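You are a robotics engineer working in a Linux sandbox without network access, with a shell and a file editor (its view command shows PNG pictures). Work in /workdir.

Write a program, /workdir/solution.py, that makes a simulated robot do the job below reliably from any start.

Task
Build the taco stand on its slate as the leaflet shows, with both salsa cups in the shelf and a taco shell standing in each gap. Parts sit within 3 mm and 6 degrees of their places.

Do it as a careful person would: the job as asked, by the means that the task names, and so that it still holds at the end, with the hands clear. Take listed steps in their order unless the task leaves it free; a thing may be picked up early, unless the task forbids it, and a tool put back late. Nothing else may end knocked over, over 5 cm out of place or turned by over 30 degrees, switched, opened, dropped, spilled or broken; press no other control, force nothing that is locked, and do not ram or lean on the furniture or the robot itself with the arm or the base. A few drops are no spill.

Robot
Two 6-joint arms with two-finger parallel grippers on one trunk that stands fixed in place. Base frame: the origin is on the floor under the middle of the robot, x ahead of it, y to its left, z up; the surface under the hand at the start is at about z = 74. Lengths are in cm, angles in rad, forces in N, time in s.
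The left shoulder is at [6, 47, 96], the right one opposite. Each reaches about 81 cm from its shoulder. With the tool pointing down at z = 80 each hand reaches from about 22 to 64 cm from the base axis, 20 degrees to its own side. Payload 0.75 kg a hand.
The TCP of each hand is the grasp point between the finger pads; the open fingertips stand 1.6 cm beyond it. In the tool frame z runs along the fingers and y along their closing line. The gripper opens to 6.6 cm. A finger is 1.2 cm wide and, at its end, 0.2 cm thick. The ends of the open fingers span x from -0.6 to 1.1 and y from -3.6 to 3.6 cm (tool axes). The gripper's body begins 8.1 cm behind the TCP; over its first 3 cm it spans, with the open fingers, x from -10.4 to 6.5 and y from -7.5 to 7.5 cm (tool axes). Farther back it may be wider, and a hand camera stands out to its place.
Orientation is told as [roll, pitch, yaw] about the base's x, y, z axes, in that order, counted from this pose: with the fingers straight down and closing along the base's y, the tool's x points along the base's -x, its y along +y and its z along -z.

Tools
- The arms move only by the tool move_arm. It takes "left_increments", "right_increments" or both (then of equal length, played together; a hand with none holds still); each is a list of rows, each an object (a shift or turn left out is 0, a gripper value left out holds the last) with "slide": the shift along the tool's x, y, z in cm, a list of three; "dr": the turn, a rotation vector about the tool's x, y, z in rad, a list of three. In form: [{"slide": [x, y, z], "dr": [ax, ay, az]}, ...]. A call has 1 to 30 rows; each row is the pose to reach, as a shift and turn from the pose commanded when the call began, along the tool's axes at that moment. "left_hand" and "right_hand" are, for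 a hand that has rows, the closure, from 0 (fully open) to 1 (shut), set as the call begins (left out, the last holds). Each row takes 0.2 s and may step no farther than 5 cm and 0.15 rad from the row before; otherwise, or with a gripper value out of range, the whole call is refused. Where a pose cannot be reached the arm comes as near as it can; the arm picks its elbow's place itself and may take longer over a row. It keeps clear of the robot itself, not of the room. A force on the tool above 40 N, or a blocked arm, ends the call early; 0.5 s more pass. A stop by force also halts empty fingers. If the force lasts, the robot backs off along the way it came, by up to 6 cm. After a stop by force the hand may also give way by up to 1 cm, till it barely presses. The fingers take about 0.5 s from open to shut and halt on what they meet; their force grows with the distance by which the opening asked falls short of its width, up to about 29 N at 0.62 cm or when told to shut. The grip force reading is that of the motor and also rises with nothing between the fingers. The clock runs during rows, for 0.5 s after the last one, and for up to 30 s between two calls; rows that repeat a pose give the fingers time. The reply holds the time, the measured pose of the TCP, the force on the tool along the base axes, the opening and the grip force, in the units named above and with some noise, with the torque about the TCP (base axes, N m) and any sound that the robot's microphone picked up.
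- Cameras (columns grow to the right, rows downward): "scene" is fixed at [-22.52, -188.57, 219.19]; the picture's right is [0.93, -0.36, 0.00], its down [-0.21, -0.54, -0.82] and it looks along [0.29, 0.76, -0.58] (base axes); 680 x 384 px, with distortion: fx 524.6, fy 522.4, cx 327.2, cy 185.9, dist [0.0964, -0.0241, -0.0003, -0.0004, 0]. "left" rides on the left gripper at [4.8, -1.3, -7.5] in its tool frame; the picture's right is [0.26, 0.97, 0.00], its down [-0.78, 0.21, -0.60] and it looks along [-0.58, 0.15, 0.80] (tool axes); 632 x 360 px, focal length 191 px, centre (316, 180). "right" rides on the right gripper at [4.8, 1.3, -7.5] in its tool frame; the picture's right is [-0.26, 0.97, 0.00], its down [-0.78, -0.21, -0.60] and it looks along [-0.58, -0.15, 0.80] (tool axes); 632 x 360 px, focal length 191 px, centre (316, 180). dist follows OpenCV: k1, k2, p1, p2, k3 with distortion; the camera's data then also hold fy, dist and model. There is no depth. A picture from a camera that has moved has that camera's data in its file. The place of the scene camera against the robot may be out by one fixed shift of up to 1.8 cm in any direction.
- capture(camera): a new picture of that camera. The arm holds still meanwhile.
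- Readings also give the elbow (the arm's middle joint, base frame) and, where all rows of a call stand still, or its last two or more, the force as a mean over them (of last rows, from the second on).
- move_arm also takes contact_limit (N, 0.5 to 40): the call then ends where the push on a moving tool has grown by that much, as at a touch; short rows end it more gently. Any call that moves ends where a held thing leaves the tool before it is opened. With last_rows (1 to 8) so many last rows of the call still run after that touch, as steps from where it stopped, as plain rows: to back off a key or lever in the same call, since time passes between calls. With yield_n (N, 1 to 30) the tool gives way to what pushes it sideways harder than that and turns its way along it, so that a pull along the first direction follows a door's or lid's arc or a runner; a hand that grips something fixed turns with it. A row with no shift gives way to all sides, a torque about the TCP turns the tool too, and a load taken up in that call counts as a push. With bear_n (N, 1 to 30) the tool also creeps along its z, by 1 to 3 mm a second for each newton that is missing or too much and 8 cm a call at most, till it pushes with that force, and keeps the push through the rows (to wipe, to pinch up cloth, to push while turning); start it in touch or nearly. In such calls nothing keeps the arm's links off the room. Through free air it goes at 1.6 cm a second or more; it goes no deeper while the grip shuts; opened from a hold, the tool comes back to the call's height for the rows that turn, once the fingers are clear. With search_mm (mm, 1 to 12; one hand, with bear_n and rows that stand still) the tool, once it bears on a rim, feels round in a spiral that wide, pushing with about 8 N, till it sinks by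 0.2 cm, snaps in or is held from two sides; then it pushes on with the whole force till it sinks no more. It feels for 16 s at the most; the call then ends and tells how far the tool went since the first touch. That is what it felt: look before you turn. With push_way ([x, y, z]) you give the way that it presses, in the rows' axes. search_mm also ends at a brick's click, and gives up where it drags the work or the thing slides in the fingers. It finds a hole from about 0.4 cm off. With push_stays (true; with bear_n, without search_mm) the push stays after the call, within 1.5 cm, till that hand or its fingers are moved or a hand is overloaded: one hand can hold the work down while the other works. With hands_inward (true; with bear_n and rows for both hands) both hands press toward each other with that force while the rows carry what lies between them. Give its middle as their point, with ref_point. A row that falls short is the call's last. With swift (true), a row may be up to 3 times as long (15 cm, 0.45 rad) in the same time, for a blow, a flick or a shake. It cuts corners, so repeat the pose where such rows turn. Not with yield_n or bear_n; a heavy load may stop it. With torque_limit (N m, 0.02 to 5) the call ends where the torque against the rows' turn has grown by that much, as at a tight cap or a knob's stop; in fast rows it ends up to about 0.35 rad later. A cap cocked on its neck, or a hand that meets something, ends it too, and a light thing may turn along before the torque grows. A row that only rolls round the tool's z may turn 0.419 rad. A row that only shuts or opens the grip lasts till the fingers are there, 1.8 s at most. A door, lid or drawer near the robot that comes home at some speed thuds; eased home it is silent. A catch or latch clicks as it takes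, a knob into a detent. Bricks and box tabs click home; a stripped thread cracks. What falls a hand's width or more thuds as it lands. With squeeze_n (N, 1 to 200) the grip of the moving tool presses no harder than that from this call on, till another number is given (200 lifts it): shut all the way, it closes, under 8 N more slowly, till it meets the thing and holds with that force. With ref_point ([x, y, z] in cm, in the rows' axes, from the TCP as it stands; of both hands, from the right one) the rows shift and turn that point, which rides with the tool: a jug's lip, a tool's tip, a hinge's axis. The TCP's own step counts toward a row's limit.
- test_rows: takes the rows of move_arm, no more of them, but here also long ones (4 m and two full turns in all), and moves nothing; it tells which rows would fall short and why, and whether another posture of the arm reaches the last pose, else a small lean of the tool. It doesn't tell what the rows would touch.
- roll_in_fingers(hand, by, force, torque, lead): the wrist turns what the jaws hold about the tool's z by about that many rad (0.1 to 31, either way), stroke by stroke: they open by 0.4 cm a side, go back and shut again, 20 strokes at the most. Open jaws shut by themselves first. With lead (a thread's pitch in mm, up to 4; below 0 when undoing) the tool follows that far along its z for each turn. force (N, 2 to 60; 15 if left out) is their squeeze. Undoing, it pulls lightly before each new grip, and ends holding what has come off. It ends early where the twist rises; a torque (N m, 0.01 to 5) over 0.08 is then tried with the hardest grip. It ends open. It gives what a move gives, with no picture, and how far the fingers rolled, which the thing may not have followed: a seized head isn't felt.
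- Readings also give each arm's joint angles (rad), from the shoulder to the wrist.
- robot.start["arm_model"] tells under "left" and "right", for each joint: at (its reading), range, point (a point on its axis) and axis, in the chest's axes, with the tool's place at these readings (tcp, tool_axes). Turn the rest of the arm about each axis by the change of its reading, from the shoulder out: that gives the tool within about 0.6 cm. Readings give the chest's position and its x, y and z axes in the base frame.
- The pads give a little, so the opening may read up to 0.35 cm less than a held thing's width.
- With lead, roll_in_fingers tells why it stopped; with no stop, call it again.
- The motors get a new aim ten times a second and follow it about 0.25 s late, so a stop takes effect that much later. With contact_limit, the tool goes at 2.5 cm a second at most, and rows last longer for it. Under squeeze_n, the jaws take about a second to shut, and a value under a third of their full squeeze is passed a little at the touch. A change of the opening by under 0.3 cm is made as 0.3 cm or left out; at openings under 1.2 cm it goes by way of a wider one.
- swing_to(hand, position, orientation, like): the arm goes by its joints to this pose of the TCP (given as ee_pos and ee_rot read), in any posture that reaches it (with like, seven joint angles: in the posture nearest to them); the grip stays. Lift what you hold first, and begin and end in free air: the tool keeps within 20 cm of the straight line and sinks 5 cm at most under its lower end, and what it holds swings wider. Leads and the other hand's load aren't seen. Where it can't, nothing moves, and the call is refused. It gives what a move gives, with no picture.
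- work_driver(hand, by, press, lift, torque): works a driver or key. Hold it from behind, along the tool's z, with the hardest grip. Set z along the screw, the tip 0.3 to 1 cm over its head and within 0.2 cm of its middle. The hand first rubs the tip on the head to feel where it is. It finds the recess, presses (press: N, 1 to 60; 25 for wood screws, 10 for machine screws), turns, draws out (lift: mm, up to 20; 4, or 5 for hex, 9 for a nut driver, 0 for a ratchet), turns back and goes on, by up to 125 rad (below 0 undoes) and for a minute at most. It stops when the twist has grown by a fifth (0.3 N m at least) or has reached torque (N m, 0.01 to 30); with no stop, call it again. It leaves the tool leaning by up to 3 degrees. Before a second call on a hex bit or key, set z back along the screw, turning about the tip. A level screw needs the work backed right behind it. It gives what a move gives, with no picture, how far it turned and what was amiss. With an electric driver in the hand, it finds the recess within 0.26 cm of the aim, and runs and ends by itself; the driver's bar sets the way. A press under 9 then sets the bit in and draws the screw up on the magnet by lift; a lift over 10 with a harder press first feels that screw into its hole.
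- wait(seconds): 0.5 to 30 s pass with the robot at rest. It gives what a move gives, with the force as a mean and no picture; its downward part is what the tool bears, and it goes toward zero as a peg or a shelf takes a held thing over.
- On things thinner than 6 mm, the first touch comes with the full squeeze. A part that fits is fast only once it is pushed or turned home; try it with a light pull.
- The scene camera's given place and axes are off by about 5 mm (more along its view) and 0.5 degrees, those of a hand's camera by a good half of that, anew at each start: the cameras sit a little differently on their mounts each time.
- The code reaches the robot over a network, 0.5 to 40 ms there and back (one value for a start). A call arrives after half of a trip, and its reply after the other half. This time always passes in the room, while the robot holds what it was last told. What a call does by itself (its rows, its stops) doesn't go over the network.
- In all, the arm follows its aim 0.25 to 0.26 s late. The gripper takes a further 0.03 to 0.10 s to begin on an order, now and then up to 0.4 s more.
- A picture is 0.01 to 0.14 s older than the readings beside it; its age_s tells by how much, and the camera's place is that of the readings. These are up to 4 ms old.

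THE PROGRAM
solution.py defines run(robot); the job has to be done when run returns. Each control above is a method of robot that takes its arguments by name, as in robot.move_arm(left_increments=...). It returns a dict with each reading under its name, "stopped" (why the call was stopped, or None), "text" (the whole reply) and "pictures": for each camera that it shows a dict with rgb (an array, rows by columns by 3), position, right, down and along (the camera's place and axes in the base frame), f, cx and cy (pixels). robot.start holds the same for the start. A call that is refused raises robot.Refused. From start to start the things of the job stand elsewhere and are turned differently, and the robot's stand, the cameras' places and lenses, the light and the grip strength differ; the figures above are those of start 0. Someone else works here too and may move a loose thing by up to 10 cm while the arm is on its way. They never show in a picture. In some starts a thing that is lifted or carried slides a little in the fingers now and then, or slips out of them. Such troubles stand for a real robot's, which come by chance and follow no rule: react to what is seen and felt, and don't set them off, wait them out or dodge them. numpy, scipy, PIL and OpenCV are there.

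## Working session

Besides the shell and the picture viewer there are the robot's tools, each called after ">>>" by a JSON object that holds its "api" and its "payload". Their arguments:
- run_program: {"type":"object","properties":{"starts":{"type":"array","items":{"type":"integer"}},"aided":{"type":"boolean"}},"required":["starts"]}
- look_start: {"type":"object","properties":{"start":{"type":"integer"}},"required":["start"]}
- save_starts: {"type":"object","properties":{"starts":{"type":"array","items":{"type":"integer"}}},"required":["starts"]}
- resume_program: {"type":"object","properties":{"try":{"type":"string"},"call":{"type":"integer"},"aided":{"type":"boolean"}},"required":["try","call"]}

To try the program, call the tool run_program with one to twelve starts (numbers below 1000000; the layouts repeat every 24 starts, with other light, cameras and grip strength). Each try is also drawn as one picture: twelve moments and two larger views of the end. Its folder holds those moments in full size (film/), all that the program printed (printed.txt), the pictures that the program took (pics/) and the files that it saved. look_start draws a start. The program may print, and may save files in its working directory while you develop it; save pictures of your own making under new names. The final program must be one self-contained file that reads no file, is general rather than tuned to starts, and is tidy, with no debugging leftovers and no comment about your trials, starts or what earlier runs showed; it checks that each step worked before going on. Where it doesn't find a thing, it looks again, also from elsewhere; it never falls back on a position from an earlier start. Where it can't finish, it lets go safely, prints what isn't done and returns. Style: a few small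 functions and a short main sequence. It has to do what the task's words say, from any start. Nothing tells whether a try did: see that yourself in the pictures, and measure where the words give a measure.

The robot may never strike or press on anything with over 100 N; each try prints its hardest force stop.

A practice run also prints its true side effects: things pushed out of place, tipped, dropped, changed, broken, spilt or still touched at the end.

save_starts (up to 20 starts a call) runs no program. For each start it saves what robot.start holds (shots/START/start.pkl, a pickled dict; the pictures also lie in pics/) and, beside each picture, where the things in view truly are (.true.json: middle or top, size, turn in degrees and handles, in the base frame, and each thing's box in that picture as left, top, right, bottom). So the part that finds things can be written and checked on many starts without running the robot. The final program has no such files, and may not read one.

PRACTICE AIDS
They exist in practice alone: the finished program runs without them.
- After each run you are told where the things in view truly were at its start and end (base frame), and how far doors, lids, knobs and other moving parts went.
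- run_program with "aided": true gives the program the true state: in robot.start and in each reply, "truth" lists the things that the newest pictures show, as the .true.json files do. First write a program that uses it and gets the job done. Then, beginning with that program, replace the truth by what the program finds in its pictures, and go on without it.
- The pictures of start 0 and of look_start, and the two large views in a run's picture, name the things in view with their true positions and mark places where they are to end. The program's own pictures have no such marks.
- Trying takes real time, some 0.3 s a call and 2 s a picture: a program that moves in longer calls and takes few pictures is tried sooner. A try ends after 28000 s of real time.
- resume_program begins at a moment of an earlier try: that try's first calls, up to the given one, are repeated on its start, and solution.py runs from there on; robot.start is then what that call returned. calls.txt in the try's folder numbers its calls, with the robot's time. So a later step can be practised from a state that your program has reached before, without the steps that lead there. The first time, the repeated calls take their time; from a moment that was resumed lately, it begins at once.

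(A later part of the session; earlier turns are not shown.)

```bash
cd /workdir && cat src/i_skills* 
```

```text
# ---------------------------------------------------------------- looking

SURVEY = {"left": [((38, 8, 104), (50, 4)), ((31, 10, 106), (27, 8)), ((34, 26, 108), (26, 26)),
                   ((38, 26, 107), (42, 26)), ((44, 28, 107), (56, 28))],
          "right": [((38, -12, 105), (50, -8)), ((34, -14, 108), (27, -14)), ((34, -46, 108), (26, -46)),
                    ((40, -44, 107), (42, -44)), ((48, -52, 107), (57, -52)), ((47, -26, 107), (59, -26))]}
GENTLE_SQUEEZE = 12
PINCH_DOUBT = spread(0.15, 0.03, 0.15, 0.5, 2, 0.5)
SPAN_DOUBT = spread(0.15, 0.06, 0.15, 2, 2, 2)
SLIP_DOUBT = spread(0.25, 0.02, 0.25, 0.3, 3, 0.3)
NUDGE_DOUBT = spread(0.25, 0.25, 0.02, 0.3, 0.3, 2)


def view_from(hand, tool):
    go_home(hand.other)
    hand.travel(tool)
    view = hand.photograph()
    view.find_fingers()
    return view


def tour(hand, stops):
    """Pictures from several stops, each an eye point and a point on the table."""
    views = [view_from(hand, hand.within_reach(hand.aimed(eye, (*target, TABLE_Z)))) for eye, target in stops]
    go_home(hand)
    return views


def round_the_stand(world):
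    """Close pictures of the stand from four sides."""
    slate = world.slate.pose()
    return [view for hand, way in zip(world.hands, (-1, 1)) for view in tour(hand, [
        (apply(slate, np.array([way * x, y, 26])), apply(slate, np.array([way * aim, 0, 0]))[:2]) for x, y, aim in ((4, -14, 3), (20, -10, 7))])]


def look_round(hands, spot):
    """Close pictures of a spot on the table from several sides."""
    target = np.r_[spot[:2], TABLE_Z + 2]
    options = [(hand, tool) for hand in hands for tool in viewpoints(hand, target, hand.room())]
    eyes = [target + 22 * bearing(50 * DEG, np.random.normal(heading, 10) * DEG) for heading in (90, 150, 210, 270) if options]
    return [view_from(*min(options, key=lambda option: distance_between(option[1] @ option[0].camera.local, shift(*eye))))
            for eye in eyes]


def look(hands, things):
    views = [hand.photograph() for hand in hands]
    for view in views:
        view.hand.tool.loosen(PLAY_DOUBT)
        view.settle()
        view.study(things)
    note('look', *(f"| {v.hand.side[0]} " + ' '.join(f'{t.kind[:3]}{m.quality:.2f}/{m.count}' for t, m in v.matches.items() if m) for v in views))  # dev
    dev_views(views)  # dev
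    return views


def watch_load(hand, eyes, things=(), slip=0.15):
    """Measures anew how the part sits in the jaws. Gives the views, or None where they do not show it."""
    if not hand.spans(hand.grasp):
        raise Trouble(f"the {hand.load.kind} is gone from the {hand.side} hand")
    for doubt in (slip * SLIP_DOUBT, 4 * SLIP_DOUBT + SPAN_DOUBT, 25 * SLIP_DOUBT):
        hand.load.loosen(doubt, hand.tool.pose())
        views = look(eyes, [*things, hand.load])
        if any(view.shows(hand.load) for view in views):
            return views
        if len(eyes) == 1 and not things:
            return None
    raise Trouble(f"the {hand.load.kind} is not seen in the {hand.side} hand")


def neighbours(part):
    return [thing for thing in part.world.without(part)
            if thing.kind != "leaflet" and norm(thing.middle() - part.middle()) < 10 + thing.shape.radius]


# ---------------------------------------------------------------- handling

def shut_on(hand, part, grasp):
    """Shuts the jaws, which centre the part between them."""
    off = to_twist(inverse(approach_of(part.pose(), grasp)) @ hand.tool.pose())
    hand.grasp = grasp._replace(tipping=0)
    hand.grip(0, GENTLE_SQUEEZE if part.kind in FREE_STANDING and grasp.width > 1 else 200)
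    note('shut', part.kind, hand.side, 'off', off[:3], off[3:] / DEG, 'width', hand.opening, 'F', hand.force)  # dev
    if not hand.spans(grasp):
        raise Trouble(f"the jaws did not shut on the {part.kind}")
    part.reset(hand.tool, inverse(grasp.pose @ from_twist(off * [1, 0, 1, 0, 1, 0])), np.zeros((6, 6)))
    part.loosen(SPAN_DOUBT if grasp.width > 1 else PINCH_DOUBT, hand.tool.pose())
    hand.load = part


def reach_for(hold):
    """Brings the open jaws to a part, looking at it on the way. Beside a flat part the tips go down to the ground."""
    hand, part = hold.hand, hold.part
    go_home(hand.other)
    hand.travel(hand.within_reach(backed(approach_of(part.pose(), hold.grasp), 8)))
    part.unsettle(NUDGE_DOUBT)
    for distance in (4, 0):
        if not look([hand], neighbours(part) + [part])[0].shows(part):
            raise Trouble(f"the {part.kind} is not where it was")
        if distance:
            hand.grip(gap_for(hold.grasp))
        hand.settle(backed(approach_of(part.pose(), hold.grasp), distance + 2.5 * hold.grasp.plunge), 0.25)
    if hold.grasp.plunge:
        hand.glide([backed(approach_of(part.pose(), hold.grasp), -hold.grasp.plunge)], 0.25, free=False)


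def pick_up(hold):
    hand = hold.hand
    reach_for(hold)
    shut_on(hand, hold.part, hold.grasp)
    hand.glide([hand.within_reach(shift(z=3) @ hand.tool.pose())], 0.7)
    watch_load(hand, [hand], slip=1)
    back_off(hand)


def drag(part):
    """Draws a part that offers no hold out into the open, under the fingertips."""
    world, room, high_up = part.world, Room(part.world.without(part)), part.middle() + [0, 0, 50]
    rays = unit(apply(part.pose(), part.shape.middle + np.outer([0, -0.3, 0.3], [part.shape.radius, 0, 0])) - high_up)
    touches = [Grasp(inverse(part.pose()) @ shift(*high_up + distance * ray) @ turn("z", heading) @ pinch(0, 0, tilt, 0), 0, 40 * norm(ray[:2]), plunge=0.7)
               for ray, distance in zip(rays, cast([part.body()], high_up, rays)[0]) if distance < np.inf
               for heading, tilt in product(np.arange(0, 360, 30) * DEG, (0, 0.3, 0.6))]
    holds = holds_of(part, [part.pose()], touches, room, 0, world.hands) if touches else []
    others = cKDTree(np.concatenate(room.clouds))
    ways = sorted((length * bearing(0, heading) for length, heading in product((3, 6), np.arange(0, 360, 20) * DEG)),
                  key=lambda way: -sum(others.query(part.points()[::5] + share * way)[0].clip(0, 3).mean() for share in (0.3, 0.6, 1)))
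    for way, hold in product(ways, sorted(holds, key=lambda hold: hold.cost)[:20]):
        if holds_of(part, [shift(*way) @ part.pose()], [hold.grasp], room, 0, [hold.hand]):
            note('DRAG', part.kind, hold.hand.side, part.middle(), way)  # dev
            reach_for(hold)
            hold.hand.glide([shift(*way) @ backed(part.pose() @ hold.grasp.pose, -hold.grasp.plunge)], 0.4, free=False)
            note('  dragged', hold.hand.force, hold.hand.tool.pose()[:3, 3] - (shift(*way) @ part.pose() @ hold.grasp.pose)[:3, 3])  # dev
            part.reset(None, shift(*way) @ part.pose(), STANDING_DOUBT)
            return hold.hand.glide([backed(hold.hand.tool.pose(), 4)], 0.7)


def hand_over(hold, meeting):
    taker, giver, part = hold.hand, hold.hand.other, hold.hand.other.load
    giver.travel(meeting @ inverse(part.local))
    taker.travel(part.pose() @ hold.grasp.pose @ shift(z=-8))
    watch_load(giver, [giver, taker], slip=1)
    taker.grip(gap_for(hold.grasp))
    taker.settle(part.pose() @ hold.grasp.pose @ shift(z=-4), 0.25)
    watch_load(giver, [giver, taker], slip=0.05)
    taker.settle(part.pose() @ hold.grasp.pose, 0.2)
    shut_on(taker, part, hold.grasp)
    giver.load = None
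    giver.grip(gap_for(giver.grasp))
    giver.glide([giver.tool.pose() @ shift(z=-6)])
    watch_load(taker, [taker, giver], slip=1)
    go_home(giver)


def go_home(hand):
    hand.travel(hand.home)
    if not hand.load and hand.opening < FULL_OPENING - 0.3:
        hand.grip(FULL_OPENING)


def back_off(hand):
    """Leaves whatever the hand is at, by the freest of the straight ways."""
    room, tool = hand.room(), hand.tool.pose()
    if not hand.load and hand.grasp and hand.opening < gap_for(hand.grasp, 0.5):
        hand.grip(max(gap_for(hand.grasp, 0.9), hand.opening + 0.9))
    if room.clearance(hand.bulk()) < 2:
        ways = [shift(z=5) @ tool] if hand.load else [backed(tool, 5), tool @ shift(z=-5), shift(z=5) @ tool]
        hand.glide([max(map(hand.within_reach, ways), key=lambda way: sum(
            room.clearance(hand.bulk(hand.solve(blend(tool, way, share))), 0.8) for share in (0.3, 0.6, 1)))], 0.7)


def put_down(hand):
    """Leaves the held part on a free spot of the table, standing if the arm can do that."""
    part, room = hand.load, Room(hand.world.without(hand.load))
    taken = cKDTree(np.concatenate(room.clouds)[:, :2])
    for lie in (EYE, UPRIGHT, inverse(UPRIGHT), turn("x", np.pi)):
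        poses = [rested(part.shape, shift(x, y, TABLE_Z) @ turn("z", yaw) @ lie @ shift(*-part.shape.middle))
                 for x, y, yaw in product((30, 37, 44), range(-48, 40, 6), np.arange(0, 360, 45) * DEG)]
        poses = [pose for pose in poses if taken.query(apply(pose, part.shape.points[::10])[:, :2])[0].min() > 2.5]
        if holds := holds_of(part, poses, [hand.present_grasp()], room, 0.9, [hand]):
            pose = min(holds, key=lambda hold: hold.cost).pose
            hand.travel(shift(z=3) @ pose @ inverse(part.local))
            watch_load(hand, [hand])
            hand.glide([pose @ inverse(part.local)], 0.4)
            return let_go(hand, None)
    raise Trouble(f"there is no room to put the {part.kind} down")


def let_go(hand, support):
    part, hand.load = hand.load, None
    part.attach(support, spread(0.1, 0.1, 0.15, 1.5, 1, 1))
    hand.grip(gap_for(hand.grasp, 0.9))
    hand.glide([hand.within_reach(backed(hand.tool.pose(), 4))], 0.8)


# ---------------------------------------------------------------- setting a part in

Stage = namedtuple("Stage", "level floor aside sweeps")
HOVER = {"rail": 1.3, "divider": 3.1, "shelf": 1.3, "cup": 4.0, "shell": 0.8}
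# A divider goes down a little aside, so that the rails' slots take it first, and then slides onto its notches.
# Cups and shells stop short of the ground, which would drag them off the middle.
ALONG, ACROSS = np.eye(3)[:2]
STAGES = {"rail": [Stage(0.1, -0.25, 0, [ACROSS, ALONG])], "shelf": [Stage(0.1, -0.25, 0, [ALONG, 0.6 * ACROSS])],
          "divider": [Stage(SLOT_DEPTH + 0.22, SLOT_DEPTH - 0.13, 0.45, [ACROSS]), Stage(0.1, -0.25, 0, [ALONG])],
          "cup": [Stage(0.55, 0.3, 0, [0.5 * ALONG, 0.5 * ACROSS])], "shell": [Stage(0.55, 0.3, 0, [])]}
LETTING_HEIGHT = 0.22


class Fitting:
    """Brings a held part into its seat on the slate."""

    def __init__(self, hand, seat, place):
        self.hand, self.part, self.seat, self.slate = hand, hand.load, seat, hand.world.slate
        self.local, self.stand = inverse(self.slate.pose()) @ place, stand_of(hand.world)
        self.feet, self.eyes = self.part.shape.feet, [hand]

    def place(self):
        return self.slate.pose() @ self.local

    def tool_for(self, x=0.0, y=0.0, z=0.0):
        return self.place() @ shift(x, y, z) @ inverse(self.part.local)

    def offset(self):
        return inverse(self.place()) @ self.part.pose()

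    def height(self):
        return self.offset()[2, 3]

    def watch(self, slip):
        views = watch_load(self.hand, self.eyes, self.stand, slip)
        note('  off', self.offset()[:3, 3], to_twist(self.offset())[3:] / DEG, dev_true(self))  # dev
        if not any(view.shows(thing) for view in views for thing in self.stand if thing.kind != "rail"):
            raise Trouble("the stand is not where it was")

    def arrive(self):
        """Holds the part over its seat, with the other hand's camera looking on from the side."""
        hand, hover = self.hand, HOVER[self.part.kind]
        hand.travel(hand.within_reach(self.tool_for(z=hover + 3)))
        heights = (0, hover) if self.part.kind in FREE_STANDING else (hover, 0)
        tools = [self.tool_for(z=z) for z in (*heights, hover + 3)] + [backed(self.tool_for(), 6)]
        if (pose := watching_pose(hand.other, self.part, self.place(), self.stand, tools)) is not None:
            hand.other.travel(pose)
            self.eyes = [hand.other, hand]
        self.watch(1)
        hulls = hand.hulls(hand.solve(self.tool_for()), gap_for(hand.grasp, 0.9))
        if hand.strain(self.tool_for(), -0.03) == np.inf or Room(hand.world.without(self.part)).clearance(hulls) < -0.15:
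            raise Trouble(f"the {self.part.kind} has slid too far in the jaws")

    def line_up(self):
        aim = np.array([STAGES[self.part.kind][0].aside, 0, HOVER[self.part.kind]])
        for _ in range(3):
            self.hand.glide([self.tool_for(*aim)], 0.6)
            self.watch(0.03)
            if norm((apply(self.offset(), self.feet) - self.feet - aim)[:, :2]).max() < 0.22:
                return

    def nudged(self, joints, offset):
        return self.hand.nudged(joints, apply(self.place(), self.feet), self.place()[:3, :3] @ offset)

    def press(self, aim, sweeps):
        """Bears down toward the aim and sweeps from side to side, so that the part finds its way."""
        joints = self.hand.solve(self.tool_for(*aim))
        path = [joints] + [self.nudged(joints, sweep * side) for sweep in sweeps for side in (-1, 1, 0)]
        self.hand.follow(path, 0.12 if sweeps else 0.25, free=False)
        note('  press', aim, 'w %.2f' % (norm(sweeps[0]) if sweeps else 0), self.offset()[:3, 3], to_twist(self.offset())[3:] / DEG, 'F', self.hand.force)  # dev

    def sink(self, stage):
        """Lowers the part step by step to the level of a stage. It feels about where it stalls, and keeps to the way found."""
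        stalls, aim, lead, height = 0, np.array([stage.aside, 0.0]), 0, self.height()
        while height > stage.level + 0.12 * bool(stalls) and stalls < 4:
            step = 0.45 if stalls else max(0.65, 0.3 * height)
            sweeps = [(0.05 + 0.15 * stalls) * sweep for sweep in stage.sweeps if stalls]
            self.press(np.r_[aim + lead, max(height - step, stage.floor)], sweeps)
            stalls, height = stalls + 1 if height - self.height() < 0.25 else 0, self.height()
            if sweeps and not stalls:
                aim += stage.sweeps[0][:2] * (self.offset()[:2, 3] - aim)
            lead = np.clip(lead + 0.5 * np.clip(aim - self.offset()[:2, 3], -0.3, 0.3), -0.5, 0.5)
        return stalls < 4

    def centre(self):
        """Brings a part that no slot guides to the middle of its seat, just off the ground."""
        for _ in range(6):
            error = [0, 0, LETTING_HEIGHT] - self.offset()[:3, 3]
            error[2] *= abs(error[2]) > 0.1
            if norm(error) < 0.05 or norm(error) > 0.8:
                return
            self.hand.follow([self.nudged(self.hand.joints, error)], 0.2)
            note('  centre', error, '->', self.offset()[:3, 3], to_twist(self.offset())[3:] / DEG)  # dev

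    def lower(self):
        all(self.sink(stage) for stage in STAGES[self.part.kind])
        self.hand.ease()
        self.watch(0.3)
        if self.part.kind in FREE_STANDING:
            self.centre()
            self.watch(0.03)
            self.centre()
        return sits(self.part, self.seat, 0.25)

    def fit(self):
        self.arrive()
        for _ in range(4):
            self.line_up()
            if self.lower():
                break
        else:
            raise Trouble(f"the {self.part.kind} does not go in")
        let_go(self.hand, self.slate)
        if self.part.kind in FREE_STANDING:
            landed = self.local @ from_twist(to_twist(self.offset()) * [1, 1, 0, 0, 0, 1])
            self.part.reset(self.slate, landed, spread(0.15, 0.15, 0.03, 0.5, 0.5, 1))
        self.slate.loosen(spread(0.05, 0.05, 0, 0, 0, 0.15))
        views = look(self.eyes, self.stand + [self.part])
        note('SET', self.part.kind, self.offset()[:3, 3], to_twist(self.offset())[3:] / DEG, dev_true(self))  # dev
        if not any(view.shows(self.part) for view in views):
            raise Trouble(f"the {self.part.kind} did not stay in its place")
        go_home(self.hand)
```

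```bash
cd /workdir && cat src/g_plan.py src/h_seats.py
```

```text
# ---------------------------------------------------------------- choosing how to hold and to watch

Hold = namedtuple("Hold", "cost hand grasp pose part")
HAND_OVER_COST = 2.5
TILTS = np.array([0, 15, 30, 42, 52, 62]) * DEG


def pinch(x, z, tilt, flip):
    """The tool with its fingertips at x, z, closing along y and leaning toward x."""
    return shift(x, 0, z) @ turn("y", tilt) @ turn("z", flip) @ TOOL_DOWN @ shift(*-FINGER_TIP)


def astride(x, z, slant, depth, tilt, flip):
    """The tool over either face of a lying part, closing on its edges along z, or slanted toward x."""
    return [shift(x, 0, z) @ turn("y", slant) @ turn("x", face * 90 * DEG) @ pinch(0, 0.5 * abs(np.sin(tilt)) - depth, tilt, flip)
            for face in (1, -1)]


def rail_grasps(tilt, flip):
    for x in (-10.6, -6, -1.4, 0.9, 3.2, 7.6):
        yield Grasp(pinch(x - 0.8 * np.tan(tilt), 1.35 + 0.3 * abs(np.sin(tilt)), tilt, flip), 0.8, 0.02 * x * x)
    for x in (-6, -1.4, 3.2):
        yield from (Grasp(pose, RAIL_TOP, 1 + 0.02 * x * x, plunge=0.25) for pose in astride(x, RAIL_TOP / 2, 0, 0.2, tilt, flip))


def divider_grasps(tilt, flip):
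    for x in (0, -2.2, 2.2):
        tips = x + 1.6 * np.sin(tilt)
        yield Grasp(pinch(tips, 2.9 + 1.2 * np.cos(tilt), tilt, flip), 0.6, 0.1 * abs(x) + 3 * (abs(tips) > 2.5))
    for x, width in ((0, 3.48), (-4.13, 2.94), (4.13, 2.94)) if abs(tilt) < 0.8 else ():
        for pose in astride(x, 0.45 + 0.4 * np.tan(tilt) * (tilt < 0), 90 * DEG, 0.1, tilt, flip):
            yield Grasp(pose, width, 1 + 0.1 * abs(x) + abs(tilt), plunge=0.3, leeway=0.68)


def shelf_grasps(tilt, flip):
    for x, (z, plunge) in product((0, -2.2, 2.2, -3.8, 3.8, -5.5, 5.5), ((-0.6, 0), (0.2, 0.25))):
        pose = pinch(x + (z - 0.2) * np.tan(tilt), z + 0.45 * abs(np.sin(tilt)), tilt, flip)
        yield Grasp(pose, 5.6, 0.02 * x * x + 4 * plunge, plunge=plunge)


def cup_grasps(tilt, flip):
    sin, cos = np.sin(tilt), np.cos(tilt)
    for heading in turn("z", np.arange(0, 360, 20) * DEG) if tilt >= 0 else []:
        yield Grasp(heading @ pinch(-0.9 * sin, 4.85 - cos + 0.2 * sin, tilt, flip), 4.15)
        yield Grasp(heading @ shift(z=2) @ pinch(-0.9 * np.sin(1.4 + 1.5 * tilt), -0.9 * np.cos(1.4 + 1.5 * tilt), 1.4 + 1.5 * tilt, flip), 3.75, 1)


def shell_grasps(tilt, flip):
    for heading in (EYE, turn("z", np.pi)):
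        wall = heading @ shift(y=0.09 - SHELL_FOOT) @ turn("x", SHELL_LEAN)
        for (x, z), tipping in product(((0, 4.75), (-1.8, 4.5), (1.8, 4.5), (-3, 3.6), (3, 3.6)), (0, 0.2, 0.38, 0.55, 0.7, -0.25)):
            yield Grasp(wall @ pinch(x, z, tilt, flip), 0.18, 0.15 * abs(x) + 12 * abs(tipping), tipping)
        for way in (1, -1):
            yield Grasp(wall @ astride(1.9 * way, 2.9, 0.12 * way, 1.0, tilt, flip)[0], 5.9, 1)
    yield Grasp(turn("x", np.pi) @ pinch(0, -0.9, tilt, flip), 2.0, 1)


def all_grasps(kind, grasps_at):
    """The ways to hold a part, as tool poses in its frame."""
    return [grasp._replace(cost=grasp.cost + 0.6 * tilt ** 2) for tilt, flip in product(np.union1d(TILTS, -TILTS), (0, np.pi))
            for grasp in grasps_at(tilt, flip)
            if min(hull.distance(apply(inverse(grasp.pose), SHAPES[kind].points)).min() for hull in PALM) > 0.5]


GRASPS = {kind: all_grasps(kind, grasps_at) for kind, grasps_at in zip(
    COUNTS, (rail_grasps, divider_grasps, shelf_grasps, cup_grasps, shell_grasps))}


def gap_for(grasp, extra=1.4):
    return min(max(grasp.width + min(extra, grasp.leeway) + 1.5 * abs(grasp.tipping), 1.25), FULL_OPENING)


def approach_of(pose, grasp):
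    """The tool just before it shuts. A shell out of reach is met aslant and tips into line in the jaws."""
    if not grasp.tipping:
        return pose @ grasp.pose
    pivot = shift(*FINGER_TIP) @ shift(z=-0.7)
    along = grasp.pose[:3, :3].T @ np.cross(grasp.pose[:3, 3] * [0, 1, 0], [0, 0, -1])
    return pose @ grasp.pose @ pivot @ from_twist([0, 0, 0, *(unit(along) * grasp.tipping)]) @ inverse(pivot)


def backed(tool, distance):
    """Drawn back between the jaws' planes, half upward and half along the fingers."""
    return tool @ shift(*distance / 2 * (tool[2, :3] * [1, 0, 1] - [0, 0, 1]))


def crowding(room, hand, tool, opening):
    hulls = hand.hulls(hand.solve(tool), opening)
    tips = room.clearance(hulls[0:4:2], 0.8)
    rest = room.clearance(hulls[1:4:2] + hulls[4:], 2.0) if tips > 0.04 else 0
    return 2 * (0.8 - tips) + 10 * max(0.2 - tips, 0) + 0.6 * (2.0 - rest) if rest > 0.6 else np.inf


def shuts_freely(room, tool, width, opening):
    """Whether nothing else gets between the jaws."""
    tips = [(FINGER[0], tool @ frame) for gap in (width, (width + opening) / 2) for frame in finger_frames(gap)]
    return room.clearance(tips, 0.1) > 0.04


def holds_of(part, poses, grasps, room, extra, hands):
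    """The hands' ways to hold the part in one of these poses. It is never tipped where it is hemmed in."""
    holds = []
    for hand, pose in product(hands, poses):
        hemmed_in = room.clearance([(part.shape.hull, shift(z=2) @ pose)]) < 1.5
        usable = [grasp for grasp in grasps if not (grasp.tipping and hemmed_in)]
        tools = np.array([approach_of(pose, grasp) for grasp in usable])
        for grasp, tool, strain in zip(usable, tools, hand.strain(tools)):
            if strain < np.inf and hand.strain(np.array([backed(tool, 4), shift(z=3) @ tool]), 0.02).sum() < np.inf:
                cost = grasp.cost + strain + crowding(room, hand, tool, gap_for(grasp, extra))
                if (cost < np.inf and crowding(room, hand, backed(tool, 3), gap_for(grasp, extra)) < np.inf
                        and shuts_freely(room, tool, grasp.width, gap_for(grasp, extra))):
                    holds.append(Hold(cost, hand, grasp, pose, part))
    return holds


def same_places(kind, seat):
    turns = {"rail": [0], "cup": np.arange(0, 360, 40) * DEG}.get(kind, [0, np.pi])
    return [seat @ turn("z", angle) for angle in turns]


MEETINGS = np.array([shift(x, y, z) @ turn("z", yaw) @ turn("x", roll) @ turn("y", pitch) for x, y, z, yaw, roll, pitch in product(
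    (34, 42), (-7, 0, 7), (84, 89, 95), np.arange(-50, 51, 25) * DEG, (-0.35, 0, 0.35), np.arange(0, 360, 20) * DEG)])


def meeting_place(holds):
    """The part's pose in mid-air at which it passes best between these two holds, or None."""
    part, far_up = holds[0].part, shift(60, 0, 150)
    first, second = (gripper_hulls(far_up @ hold.grasp.pose, gap_for(hold.grasp)) for hold in holds)
    if Room([], first).clearance(second) < 1.2:
        return None
    left, right = (hold.grasp.pose for hold in sorted(holds, key=lambda hold: hold.hand.side))
    across = unit(right[:3, 2] - left[:3, 2])
    up = unit(np.cross(across, np.cross(left[:3, 2] + right[:3, 2] + 0.01 * left[:3, 0], across)))
    poses = MEETINGS @ inverse(pose_of(np.c_[np.cross(across, up), across, up], (left[:3, 3] + right[:3, 3]) / 2))
    costs = 0.03 * (poses[:, 2, 3] + abs(poses[:, 1, 3])) + sum(
        hold.hand.strain(poses @ hold.grasp.pose @ shift(z=z), 0.12) / 2 for hold in holds for z in (0, -7))
    things = Room(part.world.without(part))
    for pose in poses[np.argsort(costs)[:min(40, np.isfinite(costs).sum())]]:
        first, second = (hold.hand.hulls(hold.hand.solve(pose @ hold.grasp.pose), gap_for(hold.grasp)) for hold in holds)
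        if things.clearance([(part.shape.hull, pose)] + first + second, 3) > 2.5 and Room([], first).clearance(second) > 1.1:
            return pose
    return None


def choose_route(picks, places, patience=600):
    """The best holds for taking and for setting, each with the place where it takes over from the other hand."""
    picks, places = ({(hold.hand.side, *hold.grasp.pose.ravel()): hold for hold in sorted(holds, key=lambda hold: -hold.cost)}
                     for holds in (picks, places))
    direct = min(((pick.cost + places[key].cost, pick, places[key]) for key, pick in picks.items() if key in places),
                 key=lambda route: route[0], default=(np.inf,))
    pairs = [(pick.cost + place.cost + HAND_OVER_COST, pick, place) for pick, place in product(picks.values(), places.values())
             if pick.hand is not place.hand and pick.grasp.pose[:3, 2] @ place.grasp.pose[:3, 2] < 0.35]
    for cost, pick, place in sorted(pairs, key=lambda pair: pair[0])[:patience]:
        if cost < direct[0] and (meeting := meeting_place([pick, place])) is not None:
            return [(pick, None), (place, meeting)]
    return [(hold, None) for hold in direct[1:]]


def detour(picks, places, grasps):
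    """A route on which the other hand holds the part for a while, so that the first can take it another way."""
    holds = [Hold(grasp.cost, hand, grasp, None, picks[0].part) for hand in picks[0].part.world.hands for grasp in grasps]
    for hold in sorted(holds, key=lambda hold: hold.cost)[::len(holds) // 250 + 1]:
        if (there := choose_route(picks, [hold], 12)) and (back := choose_route([hold._replace(part=there[0][0].part)], places, 12)):
            return there + back[1:]
    return []


def plan(parts, seat, whim):
    """Chooses one of the parts and the holds that take it to the seat. The whim shakes up the costs, for a fresh choice."""
    def shuffle(holds):
        return [hold._replace(cost=hold.cost + whim * np.random.random()) for hold in holds]
    world, kind = parts[0].world, parts[0].kind
    straight = [grasp for grasp in GRASPS[kind] if not grasp.tipping]
    held = [Hold(0, hand, hand.present_grasp(), None, hand.load) for hand in world.hands if hand.load]
    places = shuffle(holds_of(parts[0], same_places(kind, seat), straight + [hold.grasp for hold in held],
                              Room(world.without(*parts)), 0.9, world.hands))
    for grasps in (straight, GRASPS[kind] + [grasp._replace(cost=grasp.cost + 2, leeway=min(grasp.leeway, 0.9)) for grasp in straight]):
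        picks = held or shuffle([hold for part in parts for hold in holds_of(
            part, [part.pose()], grasps, Room(world.without(part)), 1.4, world.hands)])
        if route := choose_route(picks, places):
            return route
    return detour(picks, places, straight) if picks and places else []


def bearing(rise, heading):
    return np.array([np.cos(rise) * np.cos(heading), np.cos(rise) * np.sin(heading), np.sin(rise)])


def viewpoints(hand, target, room):
    """Free tool poses all round a target, with the camera aimed at it."""
    for distance, rise, heading in product((19, 25, 33), np.array([28, 42, 58]) * DEG, np.arange(70, 291, 20) * DEG):
        tool = hand.aimed(target + distance * bearing(rise, heading), target)
        if hand.strain(tool) < np.inf and room.clearance(hand.hulls(hand.solve(tool), FULL_OPENING), 3) > 2.5:
            yield tool


def watching_pose(hand, part, seat, stand, tools):
    """Where this hand's camera adds most to the other's at the first of these poses, and is clear of it at all of them."""
    worker, target = hand.other, apply(seat, np.array([0, 0, 1.5]))
    hulls = [worker.hulls(worker.solve(worker.within_reach(tool)), gap_for(worker.grasp)) for tool in tools]
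    held, bodies = (part.shape, tools[0] @ part.local), [thing.body() for thing in stand]
    room = Room(hand.world.without(part), sum(hulls, [(part.shape.hull, held[1])]))
    prior = np.linalg.inv(spread(0.3, 0.15, 0.3, 2, 2, 1))

    def information(camera, hiding):
        doubt = range_doubt(camera, *held)
        for targets in ([held], bodies[:1] if part.kind == "rail" else bodies):
            edges = visible_edges(camera, targets, bodies + [held], [(hull, T, 0.3) for hull, T in hiding])
            J = edge_jacobian(camera, seat, edges)
            doubt += np.linalg.inv(0.3 * (len(J) > 25) * J.T @ J + 0.01 * prior)
        return np.linalg.inv(doubt)
    known = prior + 0.3 * information(tools[0] @ worker.camera.local, worker.hulls(worker.solve(tools[0]))[:4])
    corners = np.array([adjoint(shift(*-corner))[:3] for corner in part.shape.corners * [1, 1, 0]])

    def cost(tool):
        doubt = np.linalg.inv(known + information(tool @ hand.camera.local, gripper_hulls(tool, FULL_OPENING)[:4] + hulls[0]))
        return np.sqrt(np.einsum("kij,jl,kil", corners, doubt, corners)) * (1 + 0.1 * hand.strain(tool))
    return min(viewpoints(hand, target, room), key=cost, default=None)


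# ---------------------------------------------------------------- the stand

RAIL_FOOT = SLATE_TOP - GROOVE_DEPTH
DECK_LEVEL = RAIL_FOOT + RAIL_TOP
Seat = namedtuple("Seat", "kind local")
SEATS = ([Seat("rail", shift(0, y, RAIL_FOOT)) for y in (GROOVE_Y, -GROOVE_Y)]
         + [Seat("divider", shift(x, 0, DECK_LEVEL - 2 * SLOT_DEPTH) @ turn("z", 90 * DEG)) for x in SLOTS]
         + [Seat("shelf", shift(TAB_X, 0, DECK_LEVEL) @ turn("z", 90 * DEG))]
         + [Seat("cup", shift(TAB_X, y, SLATE_TOP)) for y in (HOLE_X, -HOLE_X)]
         + [Seat("shell", shift(x, 0, DECK_LEVEL) @ turn("z", 90 * DEG)) for x in (SLOTS[:-1] + SLOTS[1:]) / 2])
FREE_STANDING = ("cup", "shell")
TOLERANCE = 0.3


def stand_of(world):
    return [world.slate] + world.riders(world.slate)


def open_seats(world):
    return [seat for seat in SEATS if not any(thing.seat is seat for thing in world.things)]


def nearest_place(part, seat):
    """The seat, turned as the part is turned where that makes no difference."""
    return min(same_places(seat.kind, seat.local), key=lambda local: angle_between(part.world.slate.pose() @ local, part.pose()))


def miss(part, seat):
    """How far the part is beside the seat, in the slate's axes."""
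    return (apply(inverse(part.world.slate.pose()), part.middle()) - apply(seat.local, part.shape.middle)) * [1, 1, 0]


def sits(part, seat, play=0.45):
    """Whether the part is down in the seat. One that stands free also has to be within `play` of its middle."""
    offset = inverse(part.world.slate.pose() @ nearest_place(part, seat)) @ part.pose()
    askew = np.arccos(min(offset[2, 2], 1)) if part.kind == "cup" else angle_between(EYE, offset)
    highest, play = (0.55, play) if part.kind in FREE_STANDING else (0.4, 0.45)
    return abs(apply(offset, part.shape.feet)[:, 2]).max() < highest and askew < 4.5 * DEG and norm(miss(part, seat)) < play


def record(part, seat):
    """Notes that the part is in its seat. Where slots hold it, that tells its place better than the pictures do."""
    part.seat = seat
    if part.kind not in FREE_STANDING:
        part.reset(part.world.slate, nearest_place(part, seat), spread(0.08, 0.06, 0.02, 0.7, 0.2, 0.3))
    elif part.parent is not part.world.slate:
        part.attach(part.world.slate, spread(0.1, 0.1, 0.05, 0.5, 0.5, 1))
```

```bash
cd /workdir && export OMP_NUM_THREADS=1 && cat t9.py && cat devlog.py && (time python t9.py "range(0,12)" > tmp/t9a.txt 2>&1 &  time python t9.py "range(12,24)" > tmp/t9b.txt 2>&1; wait); cat tmp/t9a.txt tmp/t9b.txt | cut -c1-220 | head -120
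```

```text
# offline planning on true layouts
from sv import *
import time,sys
def scene(n):
    r=type('R',(),{})(); r.start=pickle.load(open(f'shots/{n}/start.pkl','rb')); w=World(); H=[Hand(r,w,s) for s in('left','right')]
    for h in H: h.assume(h.solve(h.home),6.6)
    TT=true_things(tr.truth(n)); Z=np.zeros((6,6)); T=[T for k,T in TT if k=='slate'][0]
    slate=w.slate=Thing(w,'slate',None,T@turn('z',np.pi*(T[1,0]>0)),Z)
    for rack,(kind,places) in STOCK.items():
        Ts=[T for k,T in TT if k==kind]; C=Ts[0].copy(); C[:3,3]=np.mean([T[:3,3] for T in Ts],0); C[2,3]=74
        r=Thing(w,rack,None,C,Z)
        for p in places: Thing(w,kind,r,p,Z)
    for k,T in TT:
        if k in('cup','shell'): Thing(w,k,None,T,Z)
    return w,H,slate
def desc(h):
    T=(EYE if h.pose is None else h.pose)@h.grasp.pose; return '%s%.0f%s%s'%(h.hand.side[0],np.degrees(np.arccos(-T[2,2])),'/%.1f'%h.cost if h.cost>2 else '','t%.2f'%h.grasp.tipping if h.grasp.tipping else '')
if __name__=='__main__':
  for n in eval(sys.argv[1]):
    w,H,slate=scene(n); t0=time.time(); out=[]
    for kind,local in SEATS:
        seat=slate.pose()@local; loose=[t for t in w.all(kind) if t.parent is not slate]
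        if not loose: out.append('MISSING'); continue
        try:
            R=plan(loose,seat,0)
            if not R: raise Trouble
            a=R[0][0]; out.append(kind[:1]+':'+''.join(('>' if m is not None else '=' if k else '')+desc(h) for k,(h,m) in enumerate(R)))
            a.part.reset(slate,local,np.zeros((6,6)))
        except Trouble as e: out.append(kind+' FAIL'); loose[0].reset(slate,local,np.zeros((6,6)))
    print(n,'%.0fs'%(time.time()-t0),' '.join(out),flush=True)


# ================= development wrapper (not part of the final program)
import pickle, time, traceback
LIMIT = 14
class Recorder:
    def __init__(s, robot):
        s.robot, s.Refused, s.log, s.t0, s.notes, s.views = robot, robot.Refused, [], time.time(), [], []
        s.start = s.last = robot.start; s.truth = robot.start.get('truth'); s.log.append(('start', {}, s.pack(robot.start))); s.now = 0; s.shots = 0; s.fresh = []
    def pack(s, r):
        r = dict(r)
        if r.get('pictures'):
            r['pictures'] = {k: {**p, 'rgb': None} for k, p in r['pictures'].items()}
        return r
    def __getattr__(s, name):
        def call(**kw):
            r = getattr(s.robot, name)(**kw); s.log.append((name, kw, s.pack(r)))
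            if r.get('truth'): s.truth = r['truth']
            s.now = r.get('time_s', s.now)
            if name != 'capture': s.last = r; s.fresh = []
            else: s.fresh = s.fresh + (r.get('truth') or [])
            if r.get('stopped'): note('STOPPED', r['stopped'])
            if 'heard' in r.get('text', ''): note('SOUND', [l for l in r['text'].split('\n') if 'heard' in l])
            return r
        return call
REC = None
OFFLINE = False
KIND = {'slate base': 'slate', 'slotted rail': 'rail', 'green divider': 'divider', 'red cup shelf': 'shelf', 'salsa cup': 'cup', 'taco shell': 'shell'}
def note(*a):
    line = ('[%d %.0fs] ' % (len(REC.log) - 1, REC.now) if REC else '') + ' '.join(' '.join(map(str, a)).split(' '))
    line = line.replace('  ', ' ').replace('  ', ' ').replace('[ ', '[')
    if REC: REC.notes.append(line)
    if OFFLINE or not REC: print(line)
def dev_views(views):
    for k, v in enumerate(views):
        REC.views.append((len(REC.log) - len(views) + k, v.camera, [(t.kind, t.pose(), v.matches[t] and v.matches[t].quality) for t in v.matches], [(h.tool.pose(), h.opening) for h in v.world.hands]))
def dev_true(f):
    S = [t for t in REC.fresh if t['name'] == 'slate base']; P = [t for t in REC.fresh if KIND.get(t['name']) == f.part.kind]
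    if not S or not P: return ''
    T = shift(*S[0]['centre'][:2], 74) @ turn('z', S[0]['yaw'] * DEG); T = T @ turn('z', np.pi * (T[1, 0] > 0)) @ f.local
    mid = apply(f.offset(), f.part.shape.middle)
    t = min(P, key=lambda t: norm(apply(inverse(T), np.array(t['centre'])) - mid)); p = apply(inverse(T), np.array(t['centre']))
    return 'TRUE %s err %s tilt %s' % (p - f.part.shape.middle, mid - p, t['tilt'])
def dev_check(world):
    T = {(t['name'], tuple(t['centre'])) for n, kw, r in REC.log for t in r.get('truth') or []}; out = []
    for t in world.things:
        c = [norm(apply(t.pose(), t.shape.middle) - p) for n, p in T if KIND.get(n) == t.kind]
        if c: out.append((round(float(min(c)), 1), t.kind))
    return max(out, default='')
_run = run
def run(robot):
    global REC
    np.set_printoptions(precision=2, suppress=True, linewidth=200)
    REC = Recorder(robot)
    try: _run(REC)
    except Exception: print(traceback.format_exc().strip().split('\n')[-1][:200]); note(traceback.format_exc())
    print('calls', len(REC.log), 'wall %.0f sim %.0f' % (time.time() - REC.t0, REC.now), 'done', sum('DONE' in n for n in REC.notes))
    if not OFFLINE:
        with open('log.pkl', 'wb') as f: pickle.dump(REC.log, f)
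        with open('views.pkl', 'wb') as f: pickle.dump(REC.views, f)
        with open('notes.txt', 'w') as f: f.write('\n'.join(REC.notes) + '\n')
def dev_review(world):
    T = {}
    for n, kw, r in REC.log[-14:]:
        for t in r.get('truth') or []: T[(t['name'], tuple(t['centre']))] = t
    S = [t for t in T.values() if t['name'] == 'slate base']
    if not S: return
    P = shift(*S[0]['centre'][:2], 74) @ turn('z', S[0]['yaw'] * DEG); P = P @ turn('z', np.pi * (P[1, 0] > 0)); out = []
    for seat in SEATS:
        mid = apply(seat.local, SHAPES[seat.kind].middle); c = [apply(inverse(P), np.array(t['centre'])) - mid for t in T.values() if KIND.get(t['name']) == seat.kind]
        est = [apply(inverse(world.slate.pose()), t.middle()) - mid for t in world.things if t.seat is seat]
        out.append('%s%.2f/%.2f' % (seat.kind[0], min(map(norm, c), default=9), norm(est[0]) if est else 9))
    note('REVIEW true/est', *out); print(*[o.split('/')[0] for o in out])
0 6s r:r15=r15 r:r15=r15 d:l15=l15 d:l15=l15 d:l30=l30 d:l52/2.2=l52 d:l30>r62 s:r42=r42 c:r0=r0 c:r15=r15 s:r43>l31 s:r31=r31 s:r17=r17 s:r7=r7
1 5s r:l15=l15 r:l15=l15 d:l0=l0 d:l0=l0 d:l15=l15 d:l15=l15 d:l30=l30 s:l42=l42/2.3 c:r42=r42 c:r15=r15 s:r43>l31 s:r43>l31 s:r43>l31 s:r31/6.2t0.38=r31
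2 5s r:l30/2.6=l30/4.1 r:r15=r15 d:l30=l30 d:l42>r42 d:l52>r30 d:l52>r30 d:l30>r52 s:l42>r52 c:r30=r30 c:r0=r0 s:r31=r31 s:r31=r31 s:r17=r17 s:r17=r17
3 6s r:r15=r15/2.5 r:r15=r15 d:l15=l15 d:l30=l30 d:l52>r42 d:l15>r62/3.9 d:l15>r62/4.1 s:l30>r52 c:r15=r15 c:r0=r0 s:r31=r31 s:r17=r17 s:r17=r17 s:r17=r17
4 6s r:r15=r15/2.2 r:r15=r15 d:l15=l15 d:l30=l30 d:l42=l42 d:l42>r42 d:l30>r52 s:l30>r42 c:r15=r15 c:r0=r0 s:r43=r43/2.6 s:r31=r31 s:r17=r17 s:r17=r17
5 6s r:r15=r15 r:r0=r0 d:l0=l0 d:l0=l0 d:l15=l15 d:l42=l42 d:l52>r42 s:l30>r42 c:r0=r0 c:r0=r0 s:r43=r43/2.4 s:r31=r31 s:r17=r17 s:r7=r7
6 6s r:r30=r30 r:r30=r30 d:l15=l15 d:l15=l15 d:l15=l15 d:l30=l30 d:l42=l42 s:l42=l42 c:r15=r15 c:r15=r15 s:r43>l31 s:r43>l31 s:r52=r52/2.7 s:r17>l62/2.4
7 5s r:r30=r30 r:r15=r15 d:l15=l15 d:l15=l15 d:l30=l30 d:l42>r42 d:l42>r42 s:l30>r42 c:r15=r15 c:r15=r15 s:r43=r43/2.7 s:r31=r31 s:r17=r17 s:r7=r7
8 9s r:l15=l15 r:l0=l0 d:l0=l0 d:l0=l0 d:l0=l0 d:l15=l15 d:l15=l15 s:l15/2.4=l15 c:r15=r15 c:r0=r0 s:r62>l17 s:r43>l31 s:r31=r31/3.3 s:r17=r17
9 5s r:r30=r30/2.5 r:r30=r30 d:l30=l30 d:l42=l42 d:l42=l42 d:l42>r42 d:l42>r42 s:l30>r42 c:r30=r30 c:r0=r0 s:r43>l31 s:r43=r43/2.2 s:r31=r31 s:r17=r17
10 6s r:l15=l15 r:l15=l15 d:l0=l0 d:l0=l0 d:l15=l15 d:l15=l15 d:l30=l30 s:l30>r42 c:r30=r30 c:r0=r0 s:r43>l31 s:r43=r43/3.1 s:r31=r31 s:r17=r17
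11 5s r:l30=l30/2.5 r:l30=l30 d:l15=l15 d:l15=l15 d:l30=l30 d:l42=l42 d:l52>r30 s:l30>r42 c:r30=r30 c:r0=r0 s:r43>l31 s:r52=r52/3.3 s:r43=r43 s:r17=r17
12 5s r:r30=r30/2.5 r:r15=r15 d:l30=l30 d:l42=l42 d:l52>r30 d:l52>r30 d:l30>r52 s:l30>r52 c:r30=r30 c:r0=r0 s:r31=r31 s:r31=r31 s:r17=r17 s:r17=r17
13 5s r:r30=r30 r:r15=r15 d:l15=l15 d:l15=l15 d:l15=l15 d:l15>r62/4.6 d:l15>r62/4.0 s:l30>r42 c:r15=r15 c:r30=r30 s:r43>l31 s:r43>l31 s:r31=r31 s:r17=r17
14 6s r:r15=r15 r:r15=r15 d:l30=l30 d:l42=l42 d:l52>r30 d:l42>r42 d:l42>r42 s:l30>r42 c:r15=r15 c:r30=r30 s:r31=r31 s:r17=r17 s:r17=r17 s:r7=r7
15 6s r:r15=r15 r:r15=r15 d:l0=l0 d:l15=l15 d:l15=l15 d:l42=l42 d:l42>r42 s:l42>r30 c:r0=r0 c:r15=r15 s:r31=r31/2.3 s:r17=r17 s:r17=r17 s:r7=r7
16 6s r:r15=r15 r:r0=r0 d:l15=l15 d:l30=l30 d:l52>r30 d:l52>r30 d:l52>r30 s:r30=r30 c:r0=r0 c:r0=r0 s:r17=r17 s:r7=r7 s:r7=r7 s:r17=r17
17 6s r:l30=l30 r:l15=l15 d:l0=l0 d:l15=l15 d:l30=l30 d:l42=l42 d:l42>r42 s:l15>r62 c:r30=r30 c:r0=r0 s:r52=r52/3.3 s:r31=r31 s:r17=r17 s:r17=r17
18 5s r:r30=r30 r:r15=r15 d:l30=l30 d:l30=l30 d:l42>r42 d:l52>r30 d:l52>r30 s:r30=r30 c:r15=r15 c:r0=r0 s:r43=r43/2.3 s:r31=r31 s:r17=r17 s:r17=r17
19 4s r:l42/2.7=l42/3.0 r:l42/2.2=l42/2.7 d:l30=l30 d:l52=l52 d:l52>r42 d:l52>r30 d:l30>r62 s:l42>r30 c:r42=r42 c:r15=r15 s:r43=r43 s:r31=r31 s:r31=r31 s:r17=r17
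20 5s r:r30=r30 r:r15=r15 d:l15=l15 d:l15=l15 d:l30=l30 d:l52=l52 d:l52>r30 s:l30>r42 c:r15=r15 c:r0=r0 s:r43>l31 s:r31=r31 s:r31=r31 s:r17=r17
21 6s r:l15=l15 r:l0=l0 d:l0=l0 d:l0=l0 d:l15=l15 d:l15=l15 d:l30=l30 s:l42=l42 c:r15=r15 c:r0=r0 s:r43>l31 s:r43>l31 s:r31=r31 s:r17=r17
22 5s r:l30>r42/3.2 r:r30=r30/2.7 d:l30=l30 d:l30=l30 d:l30=l30 d:l52=l52 d:l52>r42 s:l30>r42 c:r30=r30 c:r15=r15 s:r43>l31 s:r31>l43 s:r43=r43/3.6 s:r31=r31
23 6s r:r15=r15 r:r0=r0 d:l52=l52 d:l52>r42 d:l15>r62/3.9 d:l15>r62/3.9 d:l15>r62/3.9 s:r30=r30 c:r0=r0 c:r15=r15 s:r31=r31 s:r17=r17 s:r7=r7 s:r7=r7
real	1m6.876s
user	1m6.198s
sys	0m0.176s

real	1m11.118s
user	1m10.295s
sys	0m0.228s
```

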